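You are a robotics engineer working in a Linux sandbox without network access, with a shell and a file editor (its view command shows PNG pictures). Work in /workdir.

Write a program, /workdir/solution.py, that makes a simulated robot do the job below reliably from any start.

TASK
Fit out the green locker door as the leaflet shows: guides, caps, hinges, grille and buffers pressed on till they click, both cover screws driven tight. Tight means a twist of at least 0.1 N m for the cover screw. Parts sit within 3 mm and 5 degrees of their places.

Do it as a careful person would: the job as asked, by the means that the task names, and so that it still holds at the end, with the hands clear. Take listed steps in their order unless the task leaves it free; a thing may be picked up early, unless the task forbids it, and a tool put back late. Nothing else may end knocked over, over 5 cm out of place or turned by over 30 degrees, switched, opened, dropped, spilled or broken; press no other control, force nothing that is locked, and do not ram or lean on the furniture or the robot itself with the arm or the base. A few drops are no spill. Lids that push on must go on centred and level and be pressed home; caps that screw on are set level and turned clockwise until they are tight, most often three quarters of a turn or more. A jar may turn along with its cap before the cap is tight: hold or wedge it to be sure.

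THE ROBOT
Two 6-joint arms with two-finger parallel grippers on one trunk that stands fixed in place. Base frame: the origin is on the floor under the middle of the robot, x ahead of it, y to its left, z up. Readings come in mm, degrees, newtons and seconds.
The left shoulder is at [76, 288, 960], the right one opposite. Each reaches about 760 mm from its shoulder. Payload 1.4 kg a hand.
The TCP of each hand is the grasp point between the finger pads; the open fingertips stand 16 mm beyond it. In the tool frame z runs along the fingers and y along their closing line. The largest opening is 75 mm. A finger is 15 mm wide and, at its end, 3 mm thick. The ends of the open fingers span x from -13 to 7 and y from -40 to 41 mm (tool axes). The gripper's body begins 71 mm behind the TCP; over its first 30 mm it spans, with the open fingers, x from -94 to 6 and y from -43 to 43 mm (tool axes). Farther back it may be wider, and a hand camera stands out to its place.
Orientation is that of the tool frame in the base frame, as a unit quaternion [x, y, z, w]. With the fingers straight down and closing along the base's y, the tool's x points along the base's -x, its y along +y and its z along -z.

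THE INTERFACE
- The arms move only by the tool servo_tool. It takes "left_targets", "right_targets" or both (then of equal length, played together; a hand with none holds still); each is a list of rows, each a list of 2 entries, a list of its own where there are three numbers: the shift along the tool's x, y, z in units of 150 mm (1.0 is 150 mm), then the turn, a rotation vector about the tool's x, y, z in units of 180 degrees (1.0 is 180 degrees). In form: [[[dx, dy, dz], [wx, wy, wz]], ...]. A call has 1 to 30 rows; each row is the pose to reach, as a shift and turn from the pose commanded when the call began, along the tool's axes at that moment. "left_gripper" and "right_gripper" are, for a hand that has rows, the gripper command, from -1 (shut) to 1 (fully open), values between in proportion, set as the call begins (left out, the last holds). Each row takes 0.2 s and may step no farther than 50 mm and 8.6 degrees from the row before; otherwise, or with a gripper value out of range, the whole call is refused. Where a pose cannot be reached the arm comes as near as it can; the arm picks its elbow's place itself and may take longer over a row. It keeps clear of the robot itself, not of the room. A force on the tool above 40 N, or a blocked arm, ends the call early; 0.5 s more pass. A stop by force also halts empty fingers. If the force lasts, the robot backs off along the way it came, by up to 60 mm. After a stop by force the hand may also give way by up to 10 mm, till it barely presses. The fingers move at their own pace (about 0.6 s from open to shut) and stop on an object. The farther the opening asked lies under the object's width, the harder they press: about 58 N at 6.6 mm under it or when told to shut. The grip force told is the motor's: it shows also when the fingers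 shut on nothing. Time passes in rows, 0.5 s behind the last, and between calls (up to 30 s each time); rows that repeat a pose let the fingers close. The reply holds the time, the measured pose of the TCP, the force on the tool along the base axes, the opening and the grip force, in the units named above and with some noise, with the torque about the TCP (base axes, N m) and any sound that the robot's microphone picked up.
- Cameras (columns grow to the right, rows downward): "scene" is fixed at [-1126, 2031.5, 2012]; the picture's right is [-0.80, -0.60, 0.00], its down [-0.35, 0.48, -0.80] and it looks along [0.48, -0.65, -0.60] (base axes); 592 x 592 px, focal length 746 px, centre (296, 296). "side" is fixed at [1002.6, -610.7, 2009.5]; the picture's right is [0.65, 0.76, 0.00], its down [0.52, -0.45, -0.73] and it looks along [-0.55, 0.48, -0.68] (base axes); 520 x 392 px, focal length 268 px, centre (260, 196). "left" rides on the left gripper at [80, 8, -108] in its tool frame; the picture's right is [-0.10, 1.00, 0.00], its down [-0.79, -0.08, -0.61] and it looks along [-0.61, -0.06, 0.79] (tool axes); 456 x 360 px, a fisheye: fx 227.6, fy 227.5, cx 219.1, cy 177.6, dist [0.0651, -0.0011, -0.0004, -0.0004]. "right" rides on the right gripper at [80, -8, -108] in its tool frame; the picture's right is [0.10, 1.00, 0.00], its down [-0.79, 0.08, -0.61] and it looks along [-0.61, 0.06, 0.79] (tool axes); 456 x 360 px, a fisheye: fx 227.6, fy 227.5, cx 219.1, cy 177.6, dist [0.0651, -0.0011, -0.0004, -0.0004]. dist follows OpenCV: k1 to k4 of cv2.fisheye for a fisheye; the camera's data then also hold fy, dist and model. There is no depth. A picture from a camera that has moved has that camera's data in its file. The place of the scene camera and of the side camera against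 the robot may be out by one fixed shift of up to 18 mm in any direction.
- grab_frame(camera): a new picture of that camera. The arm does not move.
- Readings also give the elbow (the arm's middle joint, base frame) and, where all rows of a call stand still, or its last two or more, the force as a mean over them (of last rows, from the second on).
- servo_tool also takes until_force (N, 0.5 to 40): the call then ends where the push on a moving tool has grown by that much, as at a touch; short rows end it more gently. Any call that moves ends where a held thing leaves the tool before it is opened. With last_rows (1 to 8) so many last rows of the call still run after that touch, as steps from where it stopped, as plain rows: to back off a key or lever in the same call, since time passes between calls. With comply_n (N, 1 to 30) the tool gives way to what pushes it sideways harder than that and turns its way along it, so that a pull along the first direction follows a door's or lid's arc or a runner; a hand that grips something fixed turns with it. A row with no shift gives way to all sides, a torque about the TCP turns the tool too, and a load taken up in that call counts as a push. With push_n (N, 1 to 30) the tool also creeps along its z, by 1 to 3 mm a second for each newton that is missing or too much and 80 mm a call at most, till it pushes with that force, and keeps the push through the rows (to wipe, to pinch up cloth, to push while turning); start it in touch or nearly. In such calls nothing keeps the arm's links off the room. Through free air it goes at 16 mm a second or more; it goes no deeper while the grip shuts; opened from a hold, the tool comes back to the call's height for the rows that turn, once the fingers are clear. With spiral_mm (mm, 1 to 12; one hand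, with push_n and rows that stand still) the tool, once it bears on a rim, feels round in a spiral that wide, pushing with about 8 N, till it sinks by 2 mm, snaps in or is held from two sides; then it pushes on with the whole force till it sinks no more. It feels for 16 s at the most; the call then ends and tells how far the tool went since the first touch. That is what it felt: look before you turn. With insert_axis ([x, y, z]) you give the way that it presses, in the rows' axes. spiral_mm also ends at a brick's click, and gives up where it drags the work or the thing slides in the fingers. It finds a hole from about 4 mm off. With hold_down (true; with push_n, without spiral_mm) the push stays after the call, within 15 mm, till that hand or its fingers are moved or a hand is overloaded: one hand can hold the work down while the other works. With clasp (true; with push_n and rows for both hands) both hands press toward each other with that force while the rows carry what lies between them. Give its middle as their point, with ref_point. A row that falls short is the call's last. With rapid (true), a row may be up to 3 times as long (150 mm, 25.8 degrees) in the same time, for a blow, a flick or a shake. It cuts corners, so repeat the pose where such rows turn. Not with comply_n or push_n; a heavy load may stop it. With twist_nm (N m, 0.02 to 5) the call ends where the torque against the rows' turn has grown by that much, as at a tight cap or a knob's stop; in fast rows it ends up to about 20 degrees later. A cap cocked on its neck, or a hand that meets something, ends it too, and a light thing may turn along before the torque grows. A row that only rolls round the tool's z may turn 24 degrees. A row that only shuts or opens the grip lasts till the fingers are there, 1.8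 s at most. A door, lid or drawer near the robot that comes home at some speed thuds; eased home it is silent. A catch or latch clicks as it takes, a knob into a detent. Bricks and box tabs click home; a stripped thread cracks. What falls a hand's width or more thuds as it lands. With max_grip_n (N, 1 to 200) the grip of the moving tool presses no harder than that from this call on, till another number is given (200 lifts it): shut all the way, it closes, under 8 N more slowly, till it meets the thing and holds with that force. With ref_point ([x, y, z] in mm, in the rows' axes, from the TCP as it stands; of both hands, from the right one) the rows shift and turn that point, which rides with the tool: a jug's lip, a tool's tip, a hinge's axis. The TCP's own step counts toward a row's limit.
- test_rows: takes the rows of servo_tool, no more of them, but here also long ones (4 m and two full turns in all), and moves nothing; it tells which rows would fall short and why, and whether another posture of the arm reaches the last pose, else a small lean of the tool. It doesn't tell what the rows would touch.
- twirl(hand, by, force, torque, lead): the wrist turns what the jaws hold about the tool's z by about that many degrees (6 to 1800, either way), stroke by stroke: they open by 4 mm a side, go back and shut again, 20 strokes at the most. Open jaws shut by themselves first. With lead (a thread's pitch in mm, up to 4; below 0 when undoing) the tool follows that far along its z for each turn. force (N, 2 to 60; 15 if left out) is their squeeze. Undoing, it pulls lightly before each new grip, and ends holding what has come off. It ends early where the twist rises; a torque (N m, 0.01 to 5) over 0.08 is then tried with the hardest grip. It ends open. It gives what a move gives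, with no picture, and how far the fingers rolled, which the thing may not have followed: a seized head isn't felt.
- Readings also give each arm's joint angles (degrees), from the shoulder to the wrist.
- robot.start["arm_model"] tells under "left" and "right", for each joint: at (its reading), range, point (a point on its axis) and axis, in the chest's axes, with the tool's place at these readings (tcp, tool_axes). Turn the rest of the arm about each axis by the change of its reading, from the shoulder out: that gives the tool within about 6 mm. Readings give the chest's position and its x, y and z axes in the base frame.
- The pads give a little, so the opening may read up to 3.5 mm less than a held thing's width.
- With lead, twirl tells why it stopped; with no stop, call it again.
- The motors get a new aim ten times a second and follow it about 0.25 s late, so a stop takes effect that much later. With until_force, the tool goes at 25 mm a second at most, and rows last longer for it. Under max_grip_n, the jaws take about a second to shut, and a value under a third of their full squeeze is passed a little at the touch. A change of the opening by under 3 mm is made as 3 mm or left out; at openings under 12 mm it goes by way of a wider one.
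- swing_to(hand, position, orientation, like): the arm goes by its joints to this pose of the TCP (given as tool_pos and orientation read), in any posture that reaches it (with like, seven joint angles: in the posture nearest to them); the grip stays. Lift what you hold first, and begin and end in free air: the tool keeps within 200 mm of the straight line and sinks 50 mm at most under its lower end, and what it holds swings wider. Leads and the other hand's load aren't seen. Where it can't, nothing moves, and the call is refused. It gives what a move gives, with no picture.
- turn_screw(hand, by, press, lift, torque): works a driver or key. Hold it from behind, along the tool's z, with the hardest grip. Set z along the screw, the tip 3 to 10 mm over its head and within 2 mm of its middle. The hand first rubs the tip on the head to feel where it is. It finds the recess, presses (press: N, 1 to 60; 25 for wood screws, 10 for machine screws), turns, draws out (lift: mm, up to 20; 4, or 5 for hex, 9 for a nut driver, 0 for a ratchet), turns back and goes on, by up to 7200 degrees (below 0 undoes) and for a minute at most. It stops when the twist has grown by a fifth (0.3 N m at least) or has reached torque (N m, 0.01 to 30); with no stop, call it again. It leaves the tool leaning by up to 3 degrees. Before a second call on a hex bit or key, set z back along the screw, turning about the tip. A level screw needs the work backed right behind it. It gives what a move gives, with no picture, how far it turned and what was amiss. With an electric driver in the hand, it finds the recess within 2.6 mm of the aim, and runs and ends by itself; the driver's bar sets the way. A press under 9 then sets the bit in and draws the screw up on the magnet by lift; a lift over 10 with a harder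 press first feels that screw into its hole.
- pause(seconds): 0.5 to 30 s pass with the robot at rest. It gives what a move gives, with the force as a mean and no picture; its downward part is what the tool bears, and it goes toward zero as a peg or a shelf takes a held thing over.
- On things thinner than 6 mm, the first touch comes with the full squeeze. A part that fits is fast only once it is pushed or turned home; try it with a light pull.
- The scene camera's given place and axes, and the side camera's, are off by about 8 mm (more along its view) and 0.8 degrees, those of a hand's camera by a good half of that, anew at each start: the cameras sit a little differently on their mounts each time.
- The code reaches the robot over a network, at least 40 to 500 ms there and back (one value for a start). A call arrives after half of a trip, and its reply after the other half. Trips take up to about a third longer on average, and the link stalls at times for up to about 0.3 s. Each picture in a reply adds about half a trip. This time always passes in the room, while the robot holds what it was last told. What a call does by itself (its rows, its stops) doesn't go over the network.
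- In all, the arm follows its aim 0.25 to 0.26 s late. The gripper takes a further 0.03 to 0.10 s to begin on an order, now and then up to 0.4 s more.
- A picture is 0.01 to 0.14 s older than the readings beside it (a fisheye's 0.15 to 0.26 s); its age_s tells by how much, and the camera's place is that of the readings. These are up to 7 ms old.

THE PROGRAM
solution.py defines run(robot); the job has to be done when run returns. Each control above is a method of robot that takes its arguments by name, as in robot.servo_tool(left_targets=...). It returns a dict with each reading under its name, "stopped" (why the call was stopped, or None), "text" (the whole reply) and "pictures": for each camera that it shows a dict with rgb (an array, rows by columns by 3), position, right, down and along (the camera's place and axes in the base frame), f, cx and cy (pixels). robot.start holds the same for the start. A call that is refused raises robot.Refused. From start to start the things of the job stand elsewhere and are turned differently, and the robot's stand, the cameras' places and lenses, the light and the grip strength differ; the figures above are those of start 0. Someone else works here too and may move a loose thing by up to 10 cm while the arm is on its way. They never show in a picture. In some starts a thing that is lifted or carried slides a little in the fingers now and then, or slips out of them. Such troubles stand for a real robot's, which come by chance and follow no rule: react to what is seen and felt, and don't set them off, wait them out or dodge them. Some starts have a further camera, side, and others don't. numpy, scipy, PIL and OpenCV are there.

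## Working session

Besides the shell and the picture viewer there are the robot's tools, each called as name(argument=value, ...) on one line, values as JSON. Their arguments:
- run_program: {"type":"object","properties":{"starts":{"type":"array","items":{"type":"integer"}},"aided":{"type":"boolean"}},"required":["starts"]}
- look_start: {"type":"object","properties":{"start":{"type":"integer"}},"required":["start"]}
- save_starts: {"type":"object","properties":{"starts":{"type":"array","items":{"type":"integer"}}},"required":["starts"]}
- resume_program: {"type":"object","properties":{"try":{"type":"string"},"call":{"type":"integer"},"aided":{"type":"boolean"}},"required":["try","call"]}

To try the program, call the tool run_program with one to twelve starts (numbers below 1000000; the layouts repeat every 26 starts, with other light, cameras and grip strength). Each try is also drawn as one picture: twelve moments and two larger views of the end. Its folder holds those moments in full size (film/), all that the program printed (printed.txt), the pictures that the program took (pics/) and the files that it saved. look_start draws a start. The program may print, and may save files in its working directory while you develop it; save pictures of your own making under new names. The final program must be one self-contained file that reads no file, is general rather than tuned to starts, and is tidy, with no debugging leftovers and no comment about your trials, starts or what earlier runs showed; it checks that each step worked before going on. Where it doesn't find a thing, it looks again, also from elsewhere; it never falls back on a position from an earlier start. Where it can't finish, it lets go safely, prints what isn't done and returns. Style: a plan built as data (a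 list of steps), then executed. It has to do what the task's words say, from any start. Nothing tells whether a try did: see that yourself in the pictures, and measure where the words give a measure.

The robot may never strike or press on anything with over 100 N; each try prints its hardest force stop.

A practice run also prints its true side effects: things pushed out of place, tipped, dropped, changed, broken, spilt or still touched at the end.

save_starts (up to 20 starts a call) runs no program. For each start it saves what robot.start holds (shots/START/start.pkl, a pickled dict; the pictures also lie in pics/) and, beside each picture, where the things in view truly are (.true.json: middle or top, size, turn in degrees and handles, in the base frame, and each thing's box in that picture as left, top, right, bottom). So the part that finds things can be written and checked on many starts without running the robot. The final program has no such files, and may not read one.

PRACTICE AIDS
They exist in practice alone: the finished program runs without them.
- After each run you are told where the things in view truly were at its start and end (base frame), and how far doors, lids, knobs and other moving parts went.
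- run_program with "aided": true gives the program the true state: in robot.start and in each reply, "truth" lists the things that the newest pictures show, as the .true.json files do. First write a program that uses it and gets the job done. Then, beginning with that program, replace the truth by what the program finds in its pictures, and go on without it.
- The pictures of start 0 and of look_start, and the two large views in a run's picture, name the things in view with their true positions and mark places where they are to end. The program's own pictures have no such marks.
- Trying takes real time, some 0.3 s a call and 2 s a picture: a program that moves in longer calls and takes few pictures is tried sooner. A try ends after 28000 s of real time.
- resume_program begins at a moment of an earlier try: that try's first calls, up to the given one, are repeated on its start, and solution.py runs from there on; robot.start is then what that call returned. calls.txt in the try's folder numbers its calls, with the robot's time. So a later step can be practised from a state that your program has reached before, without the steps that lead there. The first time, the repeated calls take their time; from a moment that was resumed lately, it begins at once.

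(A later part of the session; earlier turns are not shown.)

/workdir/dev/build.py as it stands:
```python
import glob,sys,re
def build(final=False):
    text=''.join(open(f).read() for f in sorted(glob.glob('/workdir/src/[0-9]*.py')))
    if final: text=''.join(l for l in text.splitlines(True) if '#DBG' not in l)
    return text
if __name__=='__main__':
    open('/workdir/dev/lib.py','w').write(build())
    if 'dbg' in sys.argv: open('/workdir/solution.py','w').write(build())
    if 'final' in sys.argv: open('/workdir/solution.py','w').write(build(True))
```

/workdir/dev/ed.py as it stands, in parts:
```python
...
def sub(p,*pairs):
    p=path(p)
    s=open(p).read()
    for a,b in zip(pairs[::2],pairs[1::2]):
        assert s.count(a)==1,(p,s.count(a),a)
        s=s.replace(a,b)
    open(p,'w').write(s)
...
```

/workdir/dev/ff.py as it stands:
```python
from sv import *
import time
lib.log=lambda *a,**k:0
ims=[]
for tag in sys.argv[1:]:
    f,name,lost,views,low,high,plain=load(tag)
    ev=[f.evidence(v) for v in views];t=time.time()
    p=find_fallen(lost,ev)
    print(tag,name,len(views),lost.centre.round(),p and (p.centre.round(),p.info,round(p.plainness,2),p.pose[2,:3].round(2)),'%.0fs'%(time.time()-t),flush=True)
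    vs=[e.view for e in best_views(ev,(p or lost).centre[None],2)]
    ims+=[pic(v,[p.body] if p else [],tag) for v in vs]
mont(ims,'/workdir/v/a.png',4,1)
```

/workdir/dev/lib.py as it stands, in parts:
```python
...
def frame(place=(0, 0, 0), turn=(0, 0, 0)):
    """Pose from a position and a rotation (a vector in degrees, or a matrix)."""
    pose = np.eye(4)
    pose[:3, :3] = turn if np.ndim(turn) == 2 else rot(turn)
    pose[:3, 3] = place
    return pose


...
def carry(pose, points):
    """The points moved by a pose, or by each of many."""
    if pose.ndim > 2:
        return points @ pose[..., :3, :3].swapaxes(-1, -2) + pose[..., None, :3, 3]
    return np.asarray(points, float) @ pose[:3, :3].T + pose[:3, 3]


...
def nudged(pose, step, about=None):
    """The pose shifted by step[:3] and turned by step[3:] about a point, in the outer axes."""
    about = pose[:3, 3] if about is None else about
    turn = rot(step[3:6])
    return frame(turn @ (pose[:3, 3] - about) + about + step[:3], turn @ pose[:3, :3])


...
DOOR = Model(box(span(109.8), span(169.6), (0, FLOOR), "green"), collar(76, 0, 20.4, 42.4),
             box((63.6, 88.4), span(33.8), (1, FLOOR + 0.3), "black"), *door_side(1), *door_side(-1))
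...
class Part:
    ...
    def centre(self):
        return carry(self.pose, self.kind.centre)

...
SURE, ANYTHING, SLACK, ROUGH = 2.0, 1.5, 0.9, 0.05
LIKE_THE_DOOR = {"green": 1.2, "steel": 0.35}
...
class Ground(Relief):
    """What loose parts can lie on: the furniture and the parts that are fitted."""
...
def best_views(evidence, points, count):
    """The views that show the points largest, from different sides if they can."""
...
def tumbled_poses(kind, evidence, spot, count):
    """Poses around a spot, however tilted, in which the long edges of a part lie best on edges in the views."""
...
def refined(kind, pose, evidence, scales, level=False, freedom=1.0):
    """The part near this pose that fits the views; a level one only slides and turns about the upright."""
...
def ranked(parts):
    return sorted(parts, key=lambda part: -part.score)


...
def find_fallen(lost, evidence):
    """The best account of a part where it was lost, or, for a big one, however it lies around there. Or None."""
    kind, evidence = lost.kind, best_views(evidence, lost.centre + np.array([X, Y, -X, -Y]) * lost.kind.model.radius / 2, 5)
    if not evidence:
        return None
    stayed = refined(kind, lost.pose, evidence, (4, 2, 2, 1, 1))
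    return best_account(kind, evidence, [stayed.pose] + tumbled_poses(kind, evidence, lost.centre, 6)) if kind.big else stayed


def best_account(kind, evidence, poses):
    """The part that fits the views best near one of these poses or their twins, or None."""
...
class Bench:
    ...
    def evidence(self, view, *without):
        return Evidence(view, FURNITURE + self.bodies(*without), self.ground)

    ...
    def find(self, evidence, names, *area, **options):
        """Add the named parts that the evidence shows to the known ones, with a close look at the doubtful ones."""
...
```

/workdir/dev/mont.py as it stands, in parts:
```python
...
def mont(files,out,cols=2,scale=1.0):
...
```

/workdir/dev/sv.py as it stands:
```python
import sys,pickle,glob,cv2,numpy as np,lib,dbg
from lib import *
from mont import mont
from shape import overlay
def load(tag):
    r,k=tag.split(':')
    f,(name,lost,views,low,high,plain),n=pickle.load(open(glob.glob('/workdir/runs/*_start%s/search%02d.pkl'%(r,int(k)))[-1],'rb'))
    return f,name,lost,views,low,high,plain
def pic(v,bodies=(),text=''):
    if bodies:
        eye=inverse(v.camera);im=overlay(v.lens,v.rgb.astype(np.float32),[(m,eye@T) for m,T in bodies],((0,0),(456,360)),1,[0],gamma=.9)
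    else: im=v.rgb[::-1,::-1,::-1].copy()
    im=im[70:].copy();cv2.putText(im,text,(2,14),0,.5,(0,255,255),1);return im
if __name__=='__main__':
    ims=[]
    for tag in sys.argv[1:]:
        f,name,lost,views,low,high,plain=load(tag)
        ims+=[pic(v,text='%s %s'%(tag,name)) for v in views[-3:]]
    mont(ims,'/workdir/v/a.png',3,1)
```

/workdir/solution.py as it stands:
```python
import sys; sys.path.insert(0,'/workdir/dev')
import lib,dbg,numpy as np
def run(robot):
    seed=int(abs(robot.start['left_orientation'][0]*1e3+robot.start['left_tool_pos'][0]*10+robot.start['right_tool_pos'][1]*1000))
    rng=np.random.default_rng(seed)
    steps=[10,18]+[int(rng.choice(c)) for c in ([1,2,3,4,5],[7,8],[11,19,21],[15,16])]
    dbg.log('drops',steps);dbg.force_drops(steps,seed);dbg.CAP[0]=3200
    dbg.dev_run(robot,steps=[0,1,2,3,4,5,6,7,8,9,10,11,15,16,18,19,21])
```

```bash
cd /workdir; for d in runs/047_start1{13,19,24,31,37}; do sed -n '/^# 10 /,/^# 11 /p' $d/trace.txt | grep -E 'inspect|inhand|recheck' | cut -c1-120 | sed 's/  */ /g'; done | head -40; sed -n 1,120p src/20_models.py
```

```text
 recheck True 605/1.50/1.54 [ 0.1 -0.3 0. 0. 0. -0.2] 557/1.46/0.94
 inhand True 181/0.14/1.26 [-0.3 0.7 0.2 0.1 0.2 0.1] 219/0.14/1.62 [-0.1 0.1 0.8 0.1 -0.2 0.1]
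 inspect True False 162/0.12/1.28 [ 0.5 0.2 0. -0.2 0. 0. ] 164/0.11/1.30 [ 0.5 0.2 0.2 -0.2 -0.1 0. ]
 recheck True 521/1.32/0.59 [-1. -2.8 -0.2 0. -0. -0.2] 466/1.18/0.39
 inhand True 117/0.11/0.63 [ 0.5 -0.5 -0.3 1.1 -1.2 -0.1] 205/0.19/1.25 [ 0.3 3.5 -1.2 0.3 -0.6 -0. ]
 inspect True False 184/0.13/1.39 [-0.2 -0.7 -0.2 -0.1 0.5 0.1] 185/0.13/1.42 [-0.2 -0.8 -0.1 -0.1 0.5 0.1]
 recheck True 684/1.62/1.00 [ 0.3 0. 0.1 -0. -0. -0. ] 587/1.44/0.55
 inhand False 202/0.24/0.80 [-0.1 0.4 0.3 0.2 -0.1 -0.4] 221/0.24/0.89 [-0.1 -0.1 0.6 0.2 -0.1 -0.3]
 inspect True False 172/0.11/1.05 [-0. -0.7 -0.4 0.1 -0.2 0.3] 174/0.11/1.06 [-0.1 -0.5 -0.6 0.1 -0.3 0.3]
 recheck True 605/1.60/1.39 [ 0.2 -0. 0. -0. -0. -0. ] 493/1.40/0.62
 inhand False 163/0.15/0.94 [-0. 0.7 0.3 0.3 -0.3 -0.4] 167/0.14/1.00 [-0. 0.3 0.4 0.2 -0.2 -0.4]
 inspect False False 145/0.34/0.56 [-0. 1.4 0.8 -1.1 -0.1 0.2] 202/0.30/1.08 [ 0.3 -0.1 2.9 -2. 0.1 0.6]
 inspect False False 263/0.26/0.77 [ 0.3 2.3 0.9 -1.5 0. 0.5] 317/0.24/1.08 [ 0.3 1. 2.3 -1.8 0. 0.5]
 inspect True False 542/0.29/1.01 [ 0.3 0.5 1.8 -1.7 0.4 0.6] 593/0.28/1.18 [ 0.3 0.7 2.2 -2. 0.4 0.6]
 recheck False -21/-0.10/0.06 [ 1.3 0.1 0.1 -0. -0. 0.5] -104/-0.37/0.04
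 recheck True 597/1.62/1.26 [ 0.1 0.2 -0. -0. -0. 0.1]
 inhand False 190/0.20/1.08 [-0. 0.8 0.2 0.2 0. -0.4] 198/0.20/1.15 [-0. 1. 0. 0.2 -0. -0.3]
 inhand False 227/0.30/1.15 [-0. -0.2 0. -0.5 -0. 0.1] 230/0.30/1.18 [-0. -0.2 -0. -0.6 -0. 0.1]
 inspect True False 168/0.20/1.10 [-0.1 -0. -0. 0.2 -0.3 0.1] 168/0.20/1.10 [-0. 0.1 -0.1 0.3 -0.4 0.1]


# ---------------------------------------------------------------- the kit and the hand
# All measures are in mm. The kit's frame lies on the board under the middle of the door, with x toward
# the hinges and z up. A part's frame lies at its foot and is parallel to the kit's when it is fitted.

BOTH = (1, -1)
TABLE = -12.0
FLOOR = 2.8
LOCK = -55.0


def dot(centre, radius, height):
    return rod(centre, radius, (height - 0.3, height + 1), "black", sides=12)


def stud(centre, radius, height, paint="pin", foot=1.0):
    return peg(centre, [(radius, foot), (radius, height - 1.6), (radius - 1, height)], paint, sides=12)


def collar(x, y, length, width):
    inside = box((x - length + 1.9, x + length - 1.9), (y - width + 1.9, y + width - 1.9), (FLOOR, 12))
    return box((x - length, x + length), (y - width, y + width), (1, 7.6), "green", [inside])


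def door_side(s):
    notch = box((LOCK - 15 * s - 7, LOCK - 15 * s + 7), (160 * s, 180 * s), (14, 30))
    return [box((109.8 * s, 108.3 * s), span(169.6), (0, 19.5), "green"),
            box(span(109.8), (169.6 * s, 168.1 * s), (0, 19.5), "green", [notch]),
            rod((LOCK, 68 * s), 6, (1, 31.6), "pin"),
            peg((LOCK, 68 * s), [(6, 31.6), (4.8, 34)], "steel", [dot((LOCK, 68 * s), 3, 34)]),
            collar(LOCK - 15 * s, 135 * s, 15.4, 10.4),
            stud((LOCK + 15 * s, 40 * s), 2.5, 15), stud((-92, 103 * s), 3, 13), stud((22, 141.8 * s), 3.1, 17.4),
            stud((75.7, 92 * s), 2.8, 11.4), stud((75.7, 124 * s), 2.8, 11.4)]


def board_side(s):
    return [box((-120, -111), (146 * s, 171 * s), (0, 7.5), "brown"),
            box((-120, -87), (171 * s, 180 * s), (0, 7.5), "brown"),
            box((86, 114), (171 * s, 180 * s), (0, 7.5), "brown"),
            box((5 + 55 * s - 4.3, 5 + 55 * s + 4.3), (334, 406), (0, 12), "brown"),
            rod((-148.3, -246.5 + 25 * s), 7.7, (0, 11), "brown", [rod((-148.3, -246.5 + 25 * s), 3.2, (1, 30), sides=12)])]


DOOR = Model(box(span(109.8), span(169.6), (0, FLOOR), "green"), collar(76, 0, 20.4, 42.4),
             box((63.6, 88.4), span(33.8), (1, FLOOR + 0.3), "black"), *door_side(1), *door_side(-1))
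BOARD = Model(box((-199.7, 140), span(428.5), (TABLE, 0), "wood"), *board_side(1), *board_side(-1),
              box((-82, -48), (208, 242), (0, 6.5), "brown", [rod((-65, 225), 8.5, (0.2, 30))]),
              box((-196, -182), (326, 422), (0, 0.3), "paper"))
TABLE_TOP = Model(box((-235, 330), span(640), (TABLE - 30, TABLE), "table"))

SHAPES = {
    "lock case": Model(box(span(25), span(50), (0, 10), "steel", bevel=3.5, holes=[
        dot((15, 40), 3, 10), dot((-15, -40), 3, 10), rod((0, 0), 8, (-1, 11), "shade"),
        rod((0, 22), 8.2, (-1, 11), "shade"), box(span(4.6), (22, 40.8), (-1, 11), "shade"),
        box(span(20), (-34, -18), (4.2, 11))])),
    "barrel": Model(rod((0, 0), 7.6, (0, 25.4), "brass"), box(span(4), (0, 18.5), (0, 25.4), "brass"),
                    rod((0, 0), 5.5, (20, 25.7), "steel"), box(span(0.5), span(4), (20, 25.9), "black")),
    "follower": Model(rod((0, 0), 7.5, (0, 10.5), "brass"), box(span(21), span(7), (10.5, 13.5), "brass", bevel=5),
                      box(span(4), span(4), (13.5, 27.5), "slate"),
                      *[stud((15 * s, 0), 2.5, 24.5, "brass", 13.5) for s in BOTH]),
    "dead bolt": Model(box(span(19), span(7), (0, 8.8), "slate"), box((-14.7, -1.4), span(5.8), (8.8, 23.5), "slate")),
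    "rod guide": Model(Solid([(a * (13 - c), b * (7.8 - c), z) for a in BOTH for b in BOTH
                              for c, z in ((1.2, 0), (0, 1.2), (0, 25.6))],
                             "white", [box(span(5.6), span(20), (14.6, 40))])),
    "latch rod": Model(rod((0, 0), 7.2, (0, 4), "steel", [rod((0, 0), 2.9, (-1, 6), "shade", sides=12)]),
                       Solid([(s * x, y, z) for s in BOTH for x, y in ((5, 4), (5, 171), (2, 177.6)) for z in (0, 4)],
                             "steel")),
    "lock cover": Model(box(span(28), span(76.5), (0, 33), "green", [
        box(span(26), span(90), (-1, 27)), *[rod((0, 68 * s), 3.7, (20, 40), "shade", sides=12) for s in BOTH]])),
    "cover screw": Model(peg((0, 0), [(2, 0), (3, 1), (3, 14)], "steel", sides=12),
                         peg((0, 0), [(5.5, 14), (5.5, 17), (4.5, 18)], "steel")),
    "grille": Model(box(span(17.8), span(39.8), (0, 16.2), "cream", bevel=1.5, holes=[
        box((x - 1.35, x + 1.35), span(33.3), (1, 30), "black") for x in (-10.2, -3.4, 3.4, 10.2)])),
    "hinge": Model(box((-10.5, 16), span(26), (0, 2.5), "steel", [dot((0, 16 * s), 3, 2.5) for s in BOTH], bevel=2),
                   box((13.3, 16), span(26), (0, 19.5), "steel"), rod((19.5, 14.5), 6.3, span(26), "steel", axis=1),
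                   rod((19.5, 14.5), 3, span(29), "slate", axis=1, sides=12)),
    "stiffener": Model(box(span(20), span(154), (0, 1.8), "steel",
                           [box(span(11.4), span(126.5), (-1, 5)), *[rod((0, 142 * s), 3.5, (-1, 5), "shade", sides=12) for s in BOTH]]),
                       box(span(12.8), span(126.5), (1.8, 15.7), "steel",
                           [box(span(11.4), span(200), (-1, 14.3), "shade")])),
    "push cap": Model(peg((0, 0), [(7.9, 0), (7.9, 15), (5, 18), (1.5, 19.3)], "rubber", [rod((0, 0), 3.4, (-1, 12), "black", sides=12)])),
    "buffer": Model(peg((0, 0), [(6.3, 0), (7, 0.8), (7, 19.2), (4.7, 22)], "red", [rod((0, 0), 3.4, (-1, 12), "black", sides=12)])),
    "screwdriver": Model(peg((0, 0), [(10, -83), (13.5, -78), (13.5, -14), (9, -8)], "amber", axis=0),
                         peg((0, 0), [(9, -8), (12.5, 0), (12.5, 11), (8, 16)], "amber", axis=0),
                         rod((0, 0), 3, (16, 84), "steel", axis=0, sides=12)),
    "leaflet": Model(Solid([(x, 210 * s, z) for s in BOTH for x, z in ((0, 4), (145, 265), (148, 264), (3, 4))], "print"),
                     box((0, 193), span(210), (0, 4), "print")),
}

TIP = 14.7
FINGER_SECTIONS = [(TIP, -5.5, 0.0, 2.4, 2.4), (-11.2, -29.3, 0.6, 6.9, 4.0), (-29.5, -46.5, 1.8, 14.3, 6.0),
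                   (-52.5, -60.0, 3.2, 23.6, 20.0), (-61.8, -60.0, 3.2, 23.6, 23.6)]


def finger(s, rack):
    """A finger at no opening, from its sections (z, back, inside, outside at the front and at the back)."""
    cuts = [[(x, s * y, z) for x, y in ((6.3, inner), (6.3, outer), (back, inner), (back, rear))]
            for z, back, inner, outer, rear in FINGER_SECTIONS]
    solids = [Solid(a + b, "hand") for a, b in itertools.pairwise(cuts)]
    if rack:
        solids += [box((-60, 6.3), (3.2 * s, 23.5 * s), (-67.9, -61.8), "hand"),
                   box((-14, 6.3), (-34.9 * s, 5 * s), (-67.9, -63.2), "hand")]
    return Model(*solids)


def palm(s):
    return Model(box((-88, -4), (-38 * s, 45 * s), (-80, -68.5), "hand"), box((-80, 5), span(25), (-80, -77), "hand"),
                 rod((-44, 0), 27, (-150, -80), "hand"))


GRIPPERS = {hand: (palm(side), finger(1, side == 1), finger(-1, side == -1)) for hand, side in SIDE.items()}


def gripper_bodies(hand, pose, gap):
    return [(model, pose @ frame((0, s * gap / 2, 0))) for model, s in zip(GRIPPERS[hand], (0, 1, -1))]
```

```bash
cd /workdir/dev; cat ed.py; cat > e6.py <<'EOF'
from ed import sub
sub('64','''    on_door = (np.abs(carry(pose, kind.centre)) < DOOR.high + 10)[:2].all()
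    merit = min(2 * colours / (pixels + 20) + SLACK + on_door * LIKE_THE_DOOR.get(kind.paint, 0), sharpness)
    part = Part(kind, pose, colours / 30 + edges + holes, merit, sharpness)
''','''    likeness = LIKE_THE_DOOR.get(kind.paint, 0) * (np.abs(carry(pose, kind.centre)) < DOOR.high + 10)[:2].all()
    merit = min(2 * colours / (pixels + 20) + SLACK + likeness, sharpness)
    part = Part(kind, pose, (colours if likeness < 1 else max(colours, 0)) / 30 + edges + holes, merit, sharpness)
''')
sub('70','''        self.parts, evidence = [part for part in self.parts if part is not lost], []
        self.ground = Ground(part.body for part in self.parts if part.fitted)
''','''        others, evidence = [part for part in self.parts if part is not lost], []
        self.parts, self.ground = list(others), Ground(part.body for part in others if part.fitted)
''')
sub('70','''                found = evidence and self.find(evidence, [name], low, high, plain=plain)
                watching = lost and not found and best_views(evidence, lost.centre[None], 4)
                if watching:
                    stayed = refined(lost.kind, lost.pose, watching, (4, 2, 2, 1, 1))
                    found = [stayed] if stayed.plainness > plain - 0.15 else []
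                    self.parts += found
                if found:
                    found[0].seen_close = True
                    return found[0]
''','''                fallen = lost and find_fallen(lost, evidence)
                found = [fallen] if fallen and fallen.plainness > plain - 0.15 else []
                log("  fallen", fallen and (fallen.centre.round(), fallen.info, round(fallen.plainness, 2)))  #DBG
                if evidence and not (found and fallen.kind.big and fallen.plainness > 1.1):
                    found = self.find(evidence, [name], low, high, plain=plain) or found
                if found:
                    self.parts, found[0].seen_close = others + found, True
                    return found[0]
''')
EOF
PYTHONPATH=. python e6.py && python build.py && python ff.py 184:6 187:10 189:6 195:13 191:6 189:2 195:4 199:6
```

```text
import glob
def path(p): return p if p.startswith('/') else glob.glob('/workdir/src/'+p+'*')[0]
def sub(p,*pairs):
    p=path(p)
    s=open(p).read()
    for a,b in zip(pairs[::2],pairs[1::2]):
        assert s.count(a)==1,(p,s.count(a),a)
        s=s.replace(a,b)
    open(p,'w').write(s)
def between(p,a,b,new):
    p=path(p)
    s=open(p).read();i=s.index(a);j=s.index(b,i) if b else len(s)
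    open(p,'w').write(s[:i]+new+s[j:])
184:6 lock cover 3 [ -30. -111.   46.] (array([ -17., -110.,   44.]), '292/-0.43/0.89', np.float64(0.89), array([-0.2, -0.1,  1. ])) 6s
187:10 lock cover 3 [-45.   6.  48.] None 6s
189:6 lock cover 3 [ -17. -106.   45.] (array([ -29., -103.,   36.]), '325/-0.67/1.13', np.float64(1.13), array([-0.3,  0. ,  0.9])) 5s
195:13 lock cover 3 [-43. -13.  43.] (array([ 34., -14.,  12.]), '302/-0.25/1.12', np.float64(1.12), array([ 0.1, -0. , -1. ])) 5s
191:6 lock cover 3 [-47.   2.  36.] (array([-42.,   1.,  37.]), '425/0.28/0.66', np.float64(0.66), array([0.3, 0. , 0.9])) 7s
189:2 latch rod 3 [-32. -82.  19.] (array([-26., -86.,  18.]), '393/0.00/1.70', np.float64(1.25), array([-1. ,  0.1, -0. ])) 5s
195:4 latch rod 3 [-38. -83.  21.] (array([ -45., -103.,   22.]), '338/0.24/1.49', np.float64(1.49), array([1., 0., 0.])) 5s
199:6 stiffener 3 [25. 13. 32.] (array([42., 19., 19.]), '975/0.90/0.80', np.float64(0.8), array([ 0.8,  0. , -0.6])) 8s
```

View /workdir/v/a.png

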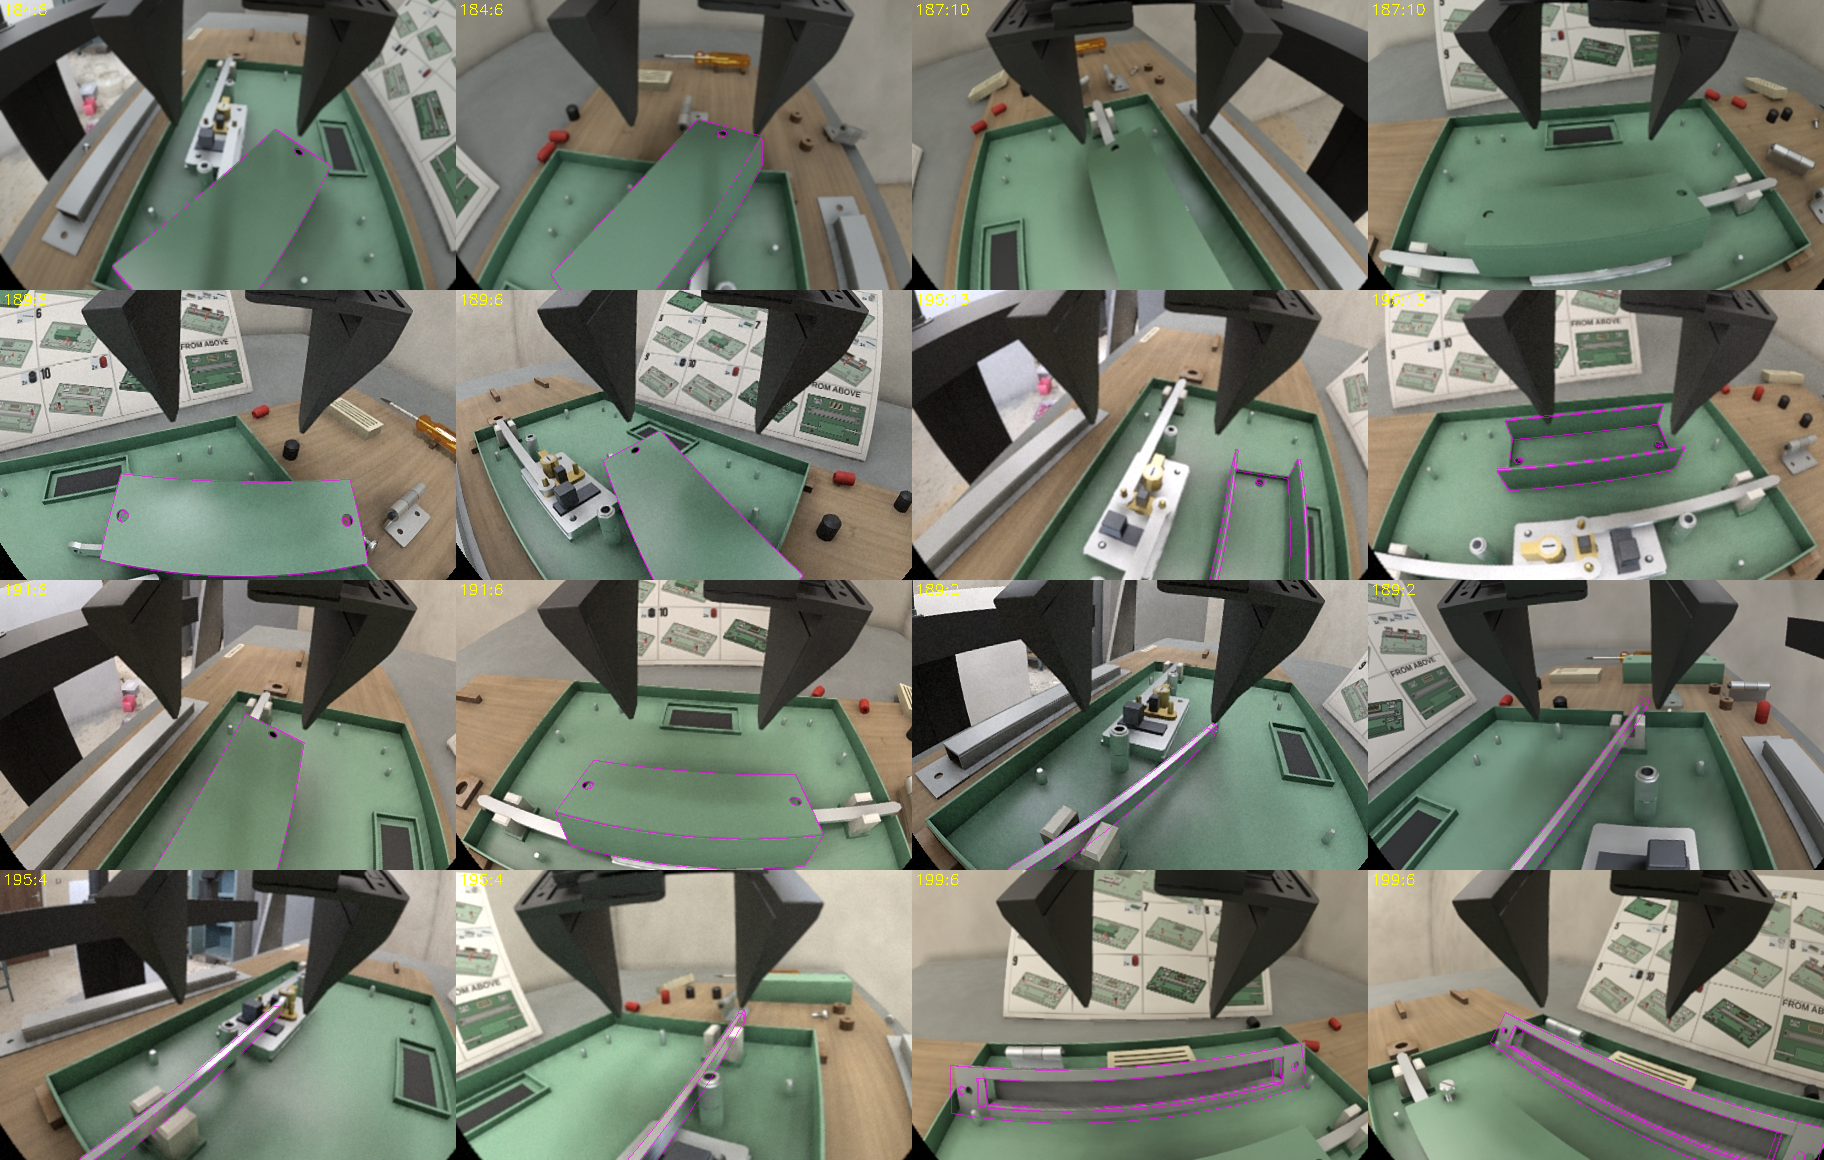

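```bash
cd /workdir/dev; cat > ff2.py <<'EOF'
from sv import *
import time
lib.log=lambda *a,**k:0
ims=[]
for tag in sys.argv[1:]:
    f,name,lost,views,low,high,plain=load(tag)
    ev=[f.evidence(v) for v in views];kind=lost.kind
    ev=best_views(ev, lost.centre + np.array([X, Y, -X, -Y]) * lost.kind.model.radius / 2, 5)
    stayed = refined(kind, lost.pose, ev, (4, 2, 2, 1, 1))
    for pose in [stayed.pose]+tumbled_poses(kind,ev,lost.centre,6):
        p=refined(kind,pose,ev,(2,2,1));print(tag,len(views),p.centre.round(),p.info,p.pose[2,:3].round(2),flush=True)
        ims+=[pic(ev[1].view,[p.body],p.info)]
    ims+=[pic(ev[0].view)]
mont(ims,'/workdir/v/a.png',4,1)
EOF
python ff2.py 187:10 187:11
```

```text
187:10 3 [-43.   4.  43.] 227/0.20/0.29 [ 0.1 -0.1  1. ]
187:10 3 [-49.   5.  19.] 128/-0.03/0.35 [-0.3  0.  -0.9]
187:10 3 [-44.   4.  13.] 57/-0.65/0.17 [-0.1  0.  -1. ]
187:10 3 [-44.  -3.  12.] 71/-0.41/0.24 [-0.1 -0.1 -1. ]
187:10 3 [-43. -21.  18.] 87/-0.10/0.26 [-0.  -0.1 -1. ]
187:10 3 [-43.   4.  31.] 301/0.39/0.23 [0.1 0.  1. ]
187:10 3 [-45.  26.  20.] 96/-0.04/0.27 [-0.1 -0.1 -1. ]
187:11 7 [-43.   7.  47.] 294/0.20/0.18 [ 0.1 -0.1  1. ]
187:11 7 [-46.   3.  16.] 164/-0.27/0.32 [-0.2  0.  -1. ]
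187:11 7 [-43. -21.  15.] 99/-0.13/0.20 [-0.1 -0.1 -1. ]
187:11 7 [-44.  -4.  16.] 120/-0.18/0.24 [-0.1 -0.1 -1. ]
187:11 7 [-43.  -2.  20.] 161/0.03/0.25 [-0.1 -0.1 -1. ]
187:11 7 [-46.   4.  29.] 215/0.12/0.17 [-0.3 -0.2 -0.9]
187:11 7 [-42.  14.  19.] 129/-0.05/0.25 [-0.1 -0.1 -1. ]
```

View /workdir/v/a.png

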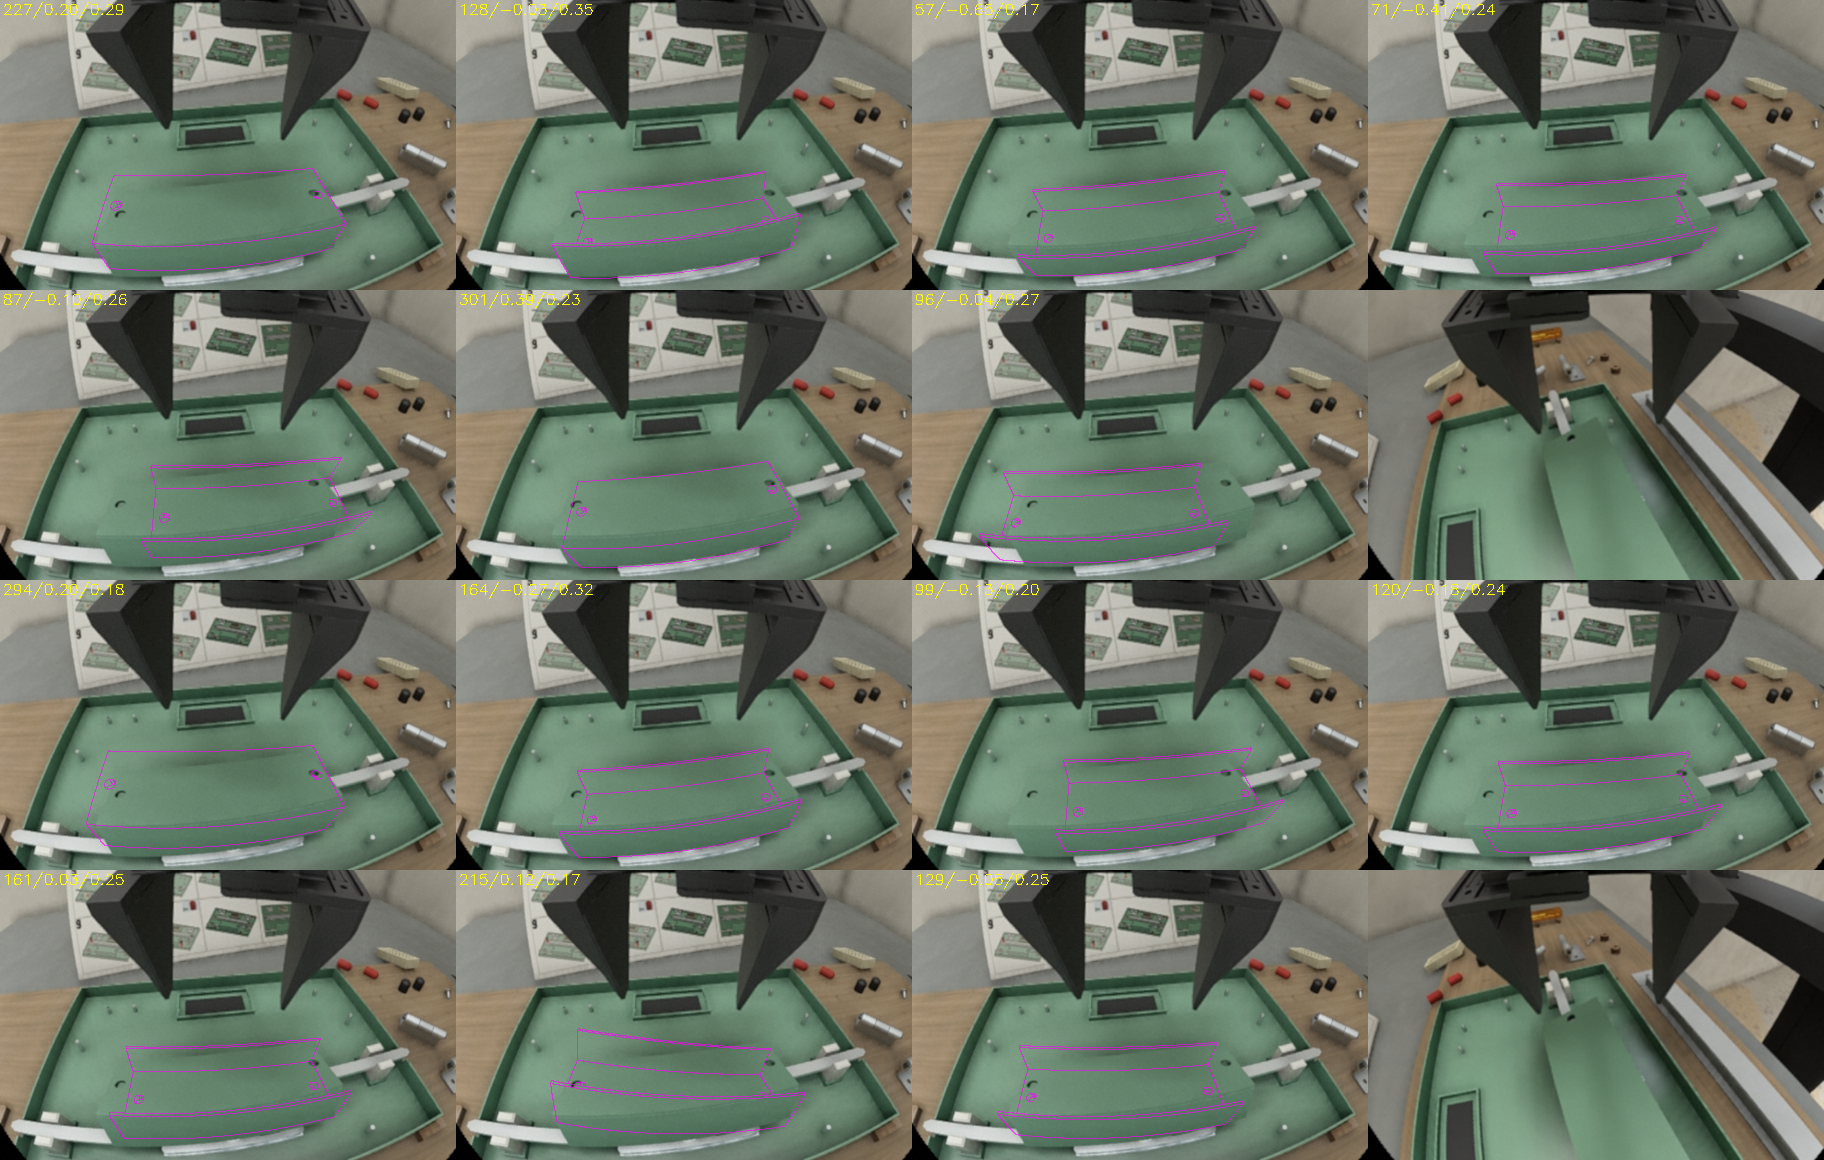

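```bash
cd /workdir/dev; cat > e7.py <<'EOF'
from ed import sub
sub('64','''    stayed = refined(kind, lost.pose, evidence, (4, 2, 2, 1, 1))
    return best_account(kind, evidence, [stayed.pose] + tumbled_poses(kind, evidence, lost.centre, 6)) if kind.big else stayed
''','''    best, random = refined(kind, lost.pose, evidence, (4, 2, 2, 1, 1)), np.random.default_rng(len(evidence))
    if not kind.big:
        return best
    best = ranked([best] + [refined(kind, pose, evidence, (2, 2, 1)) for pose in tumbled_poses(kind, evidence, lost.centre, 6)])[0]
    for _ in range(20):
        if best.sharpness < 1:
            pose = nudged(best.pose @ frame(turn=random.normal(0, 5) * Y), random.normal(0, (3, 4, 3, 3, 3, 3)), best.centre)
            best = ranked([best, refined(kind, pose, evidence, (2, 2, 1, 1))])[0]
    return best_account(kind, evidence, [best.pose])
''')
EOF
PYTHONPATH=. python e7.py && python build.py && python ff.py 184:6 187:10 187:11 187:12 191:6 191:7 189:2 199:6
```

```text
184:6 lock cover 3 [ -30. -111.   46.] (array([ -17., -110.,   44.]), '291/-0.43/0.89', np.float64(0.89), array([-0.2, -0.1,  1. ])) 17s
187:10 lock cover 3 [-45.   6.  48.] (array([-42.,   5.,  37.]), '429/0.36/0.68', np.float64(0.68), array([ 0.3, -0. ,  0.9])) 15s
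187:11 lock cover 7 [-45.   6.  48.] (array([-42.,   6.,  37.]), '691/0.39/0.80', np.float64(0.8), array([0.3, 0. , 0.9])) 23s
187:12 lock cover 25 [-45.   6.  48.] (array([-42.,   6.,  37.]), '595/0.33/0.70', np.float64(0.7), array([0.3, 0. , 0.9])) 26s
191:6 lock cover 3 [-47.   2.  36.] (array([-42.,   1.,  37.]), '423/0.28/0.65', np.float64(0.65), array([0.3, 0. , 0.9])) 16s
191:7 lock cover 7 [-47.   2.  36.] (array([-42.,   1.,  37.]), '552/0.23/0.60', np.float64(0.6), array([0.3, 0. , 0.9])) 23s
189:2 latch rod 3 [-32. -82.  19.] (array([-26., -87.,  18.]), '398/0.00/1.73', np.float64(1.25), array([-1. , -0.1,  0. ])) 5s
199:6 stiffener 3 [25. 13. 32.] (array([33., 10., 23.]), '905/0.96/0.70', np.float64(0.7), array([0.8, 0. , 0.6])) 16s
```

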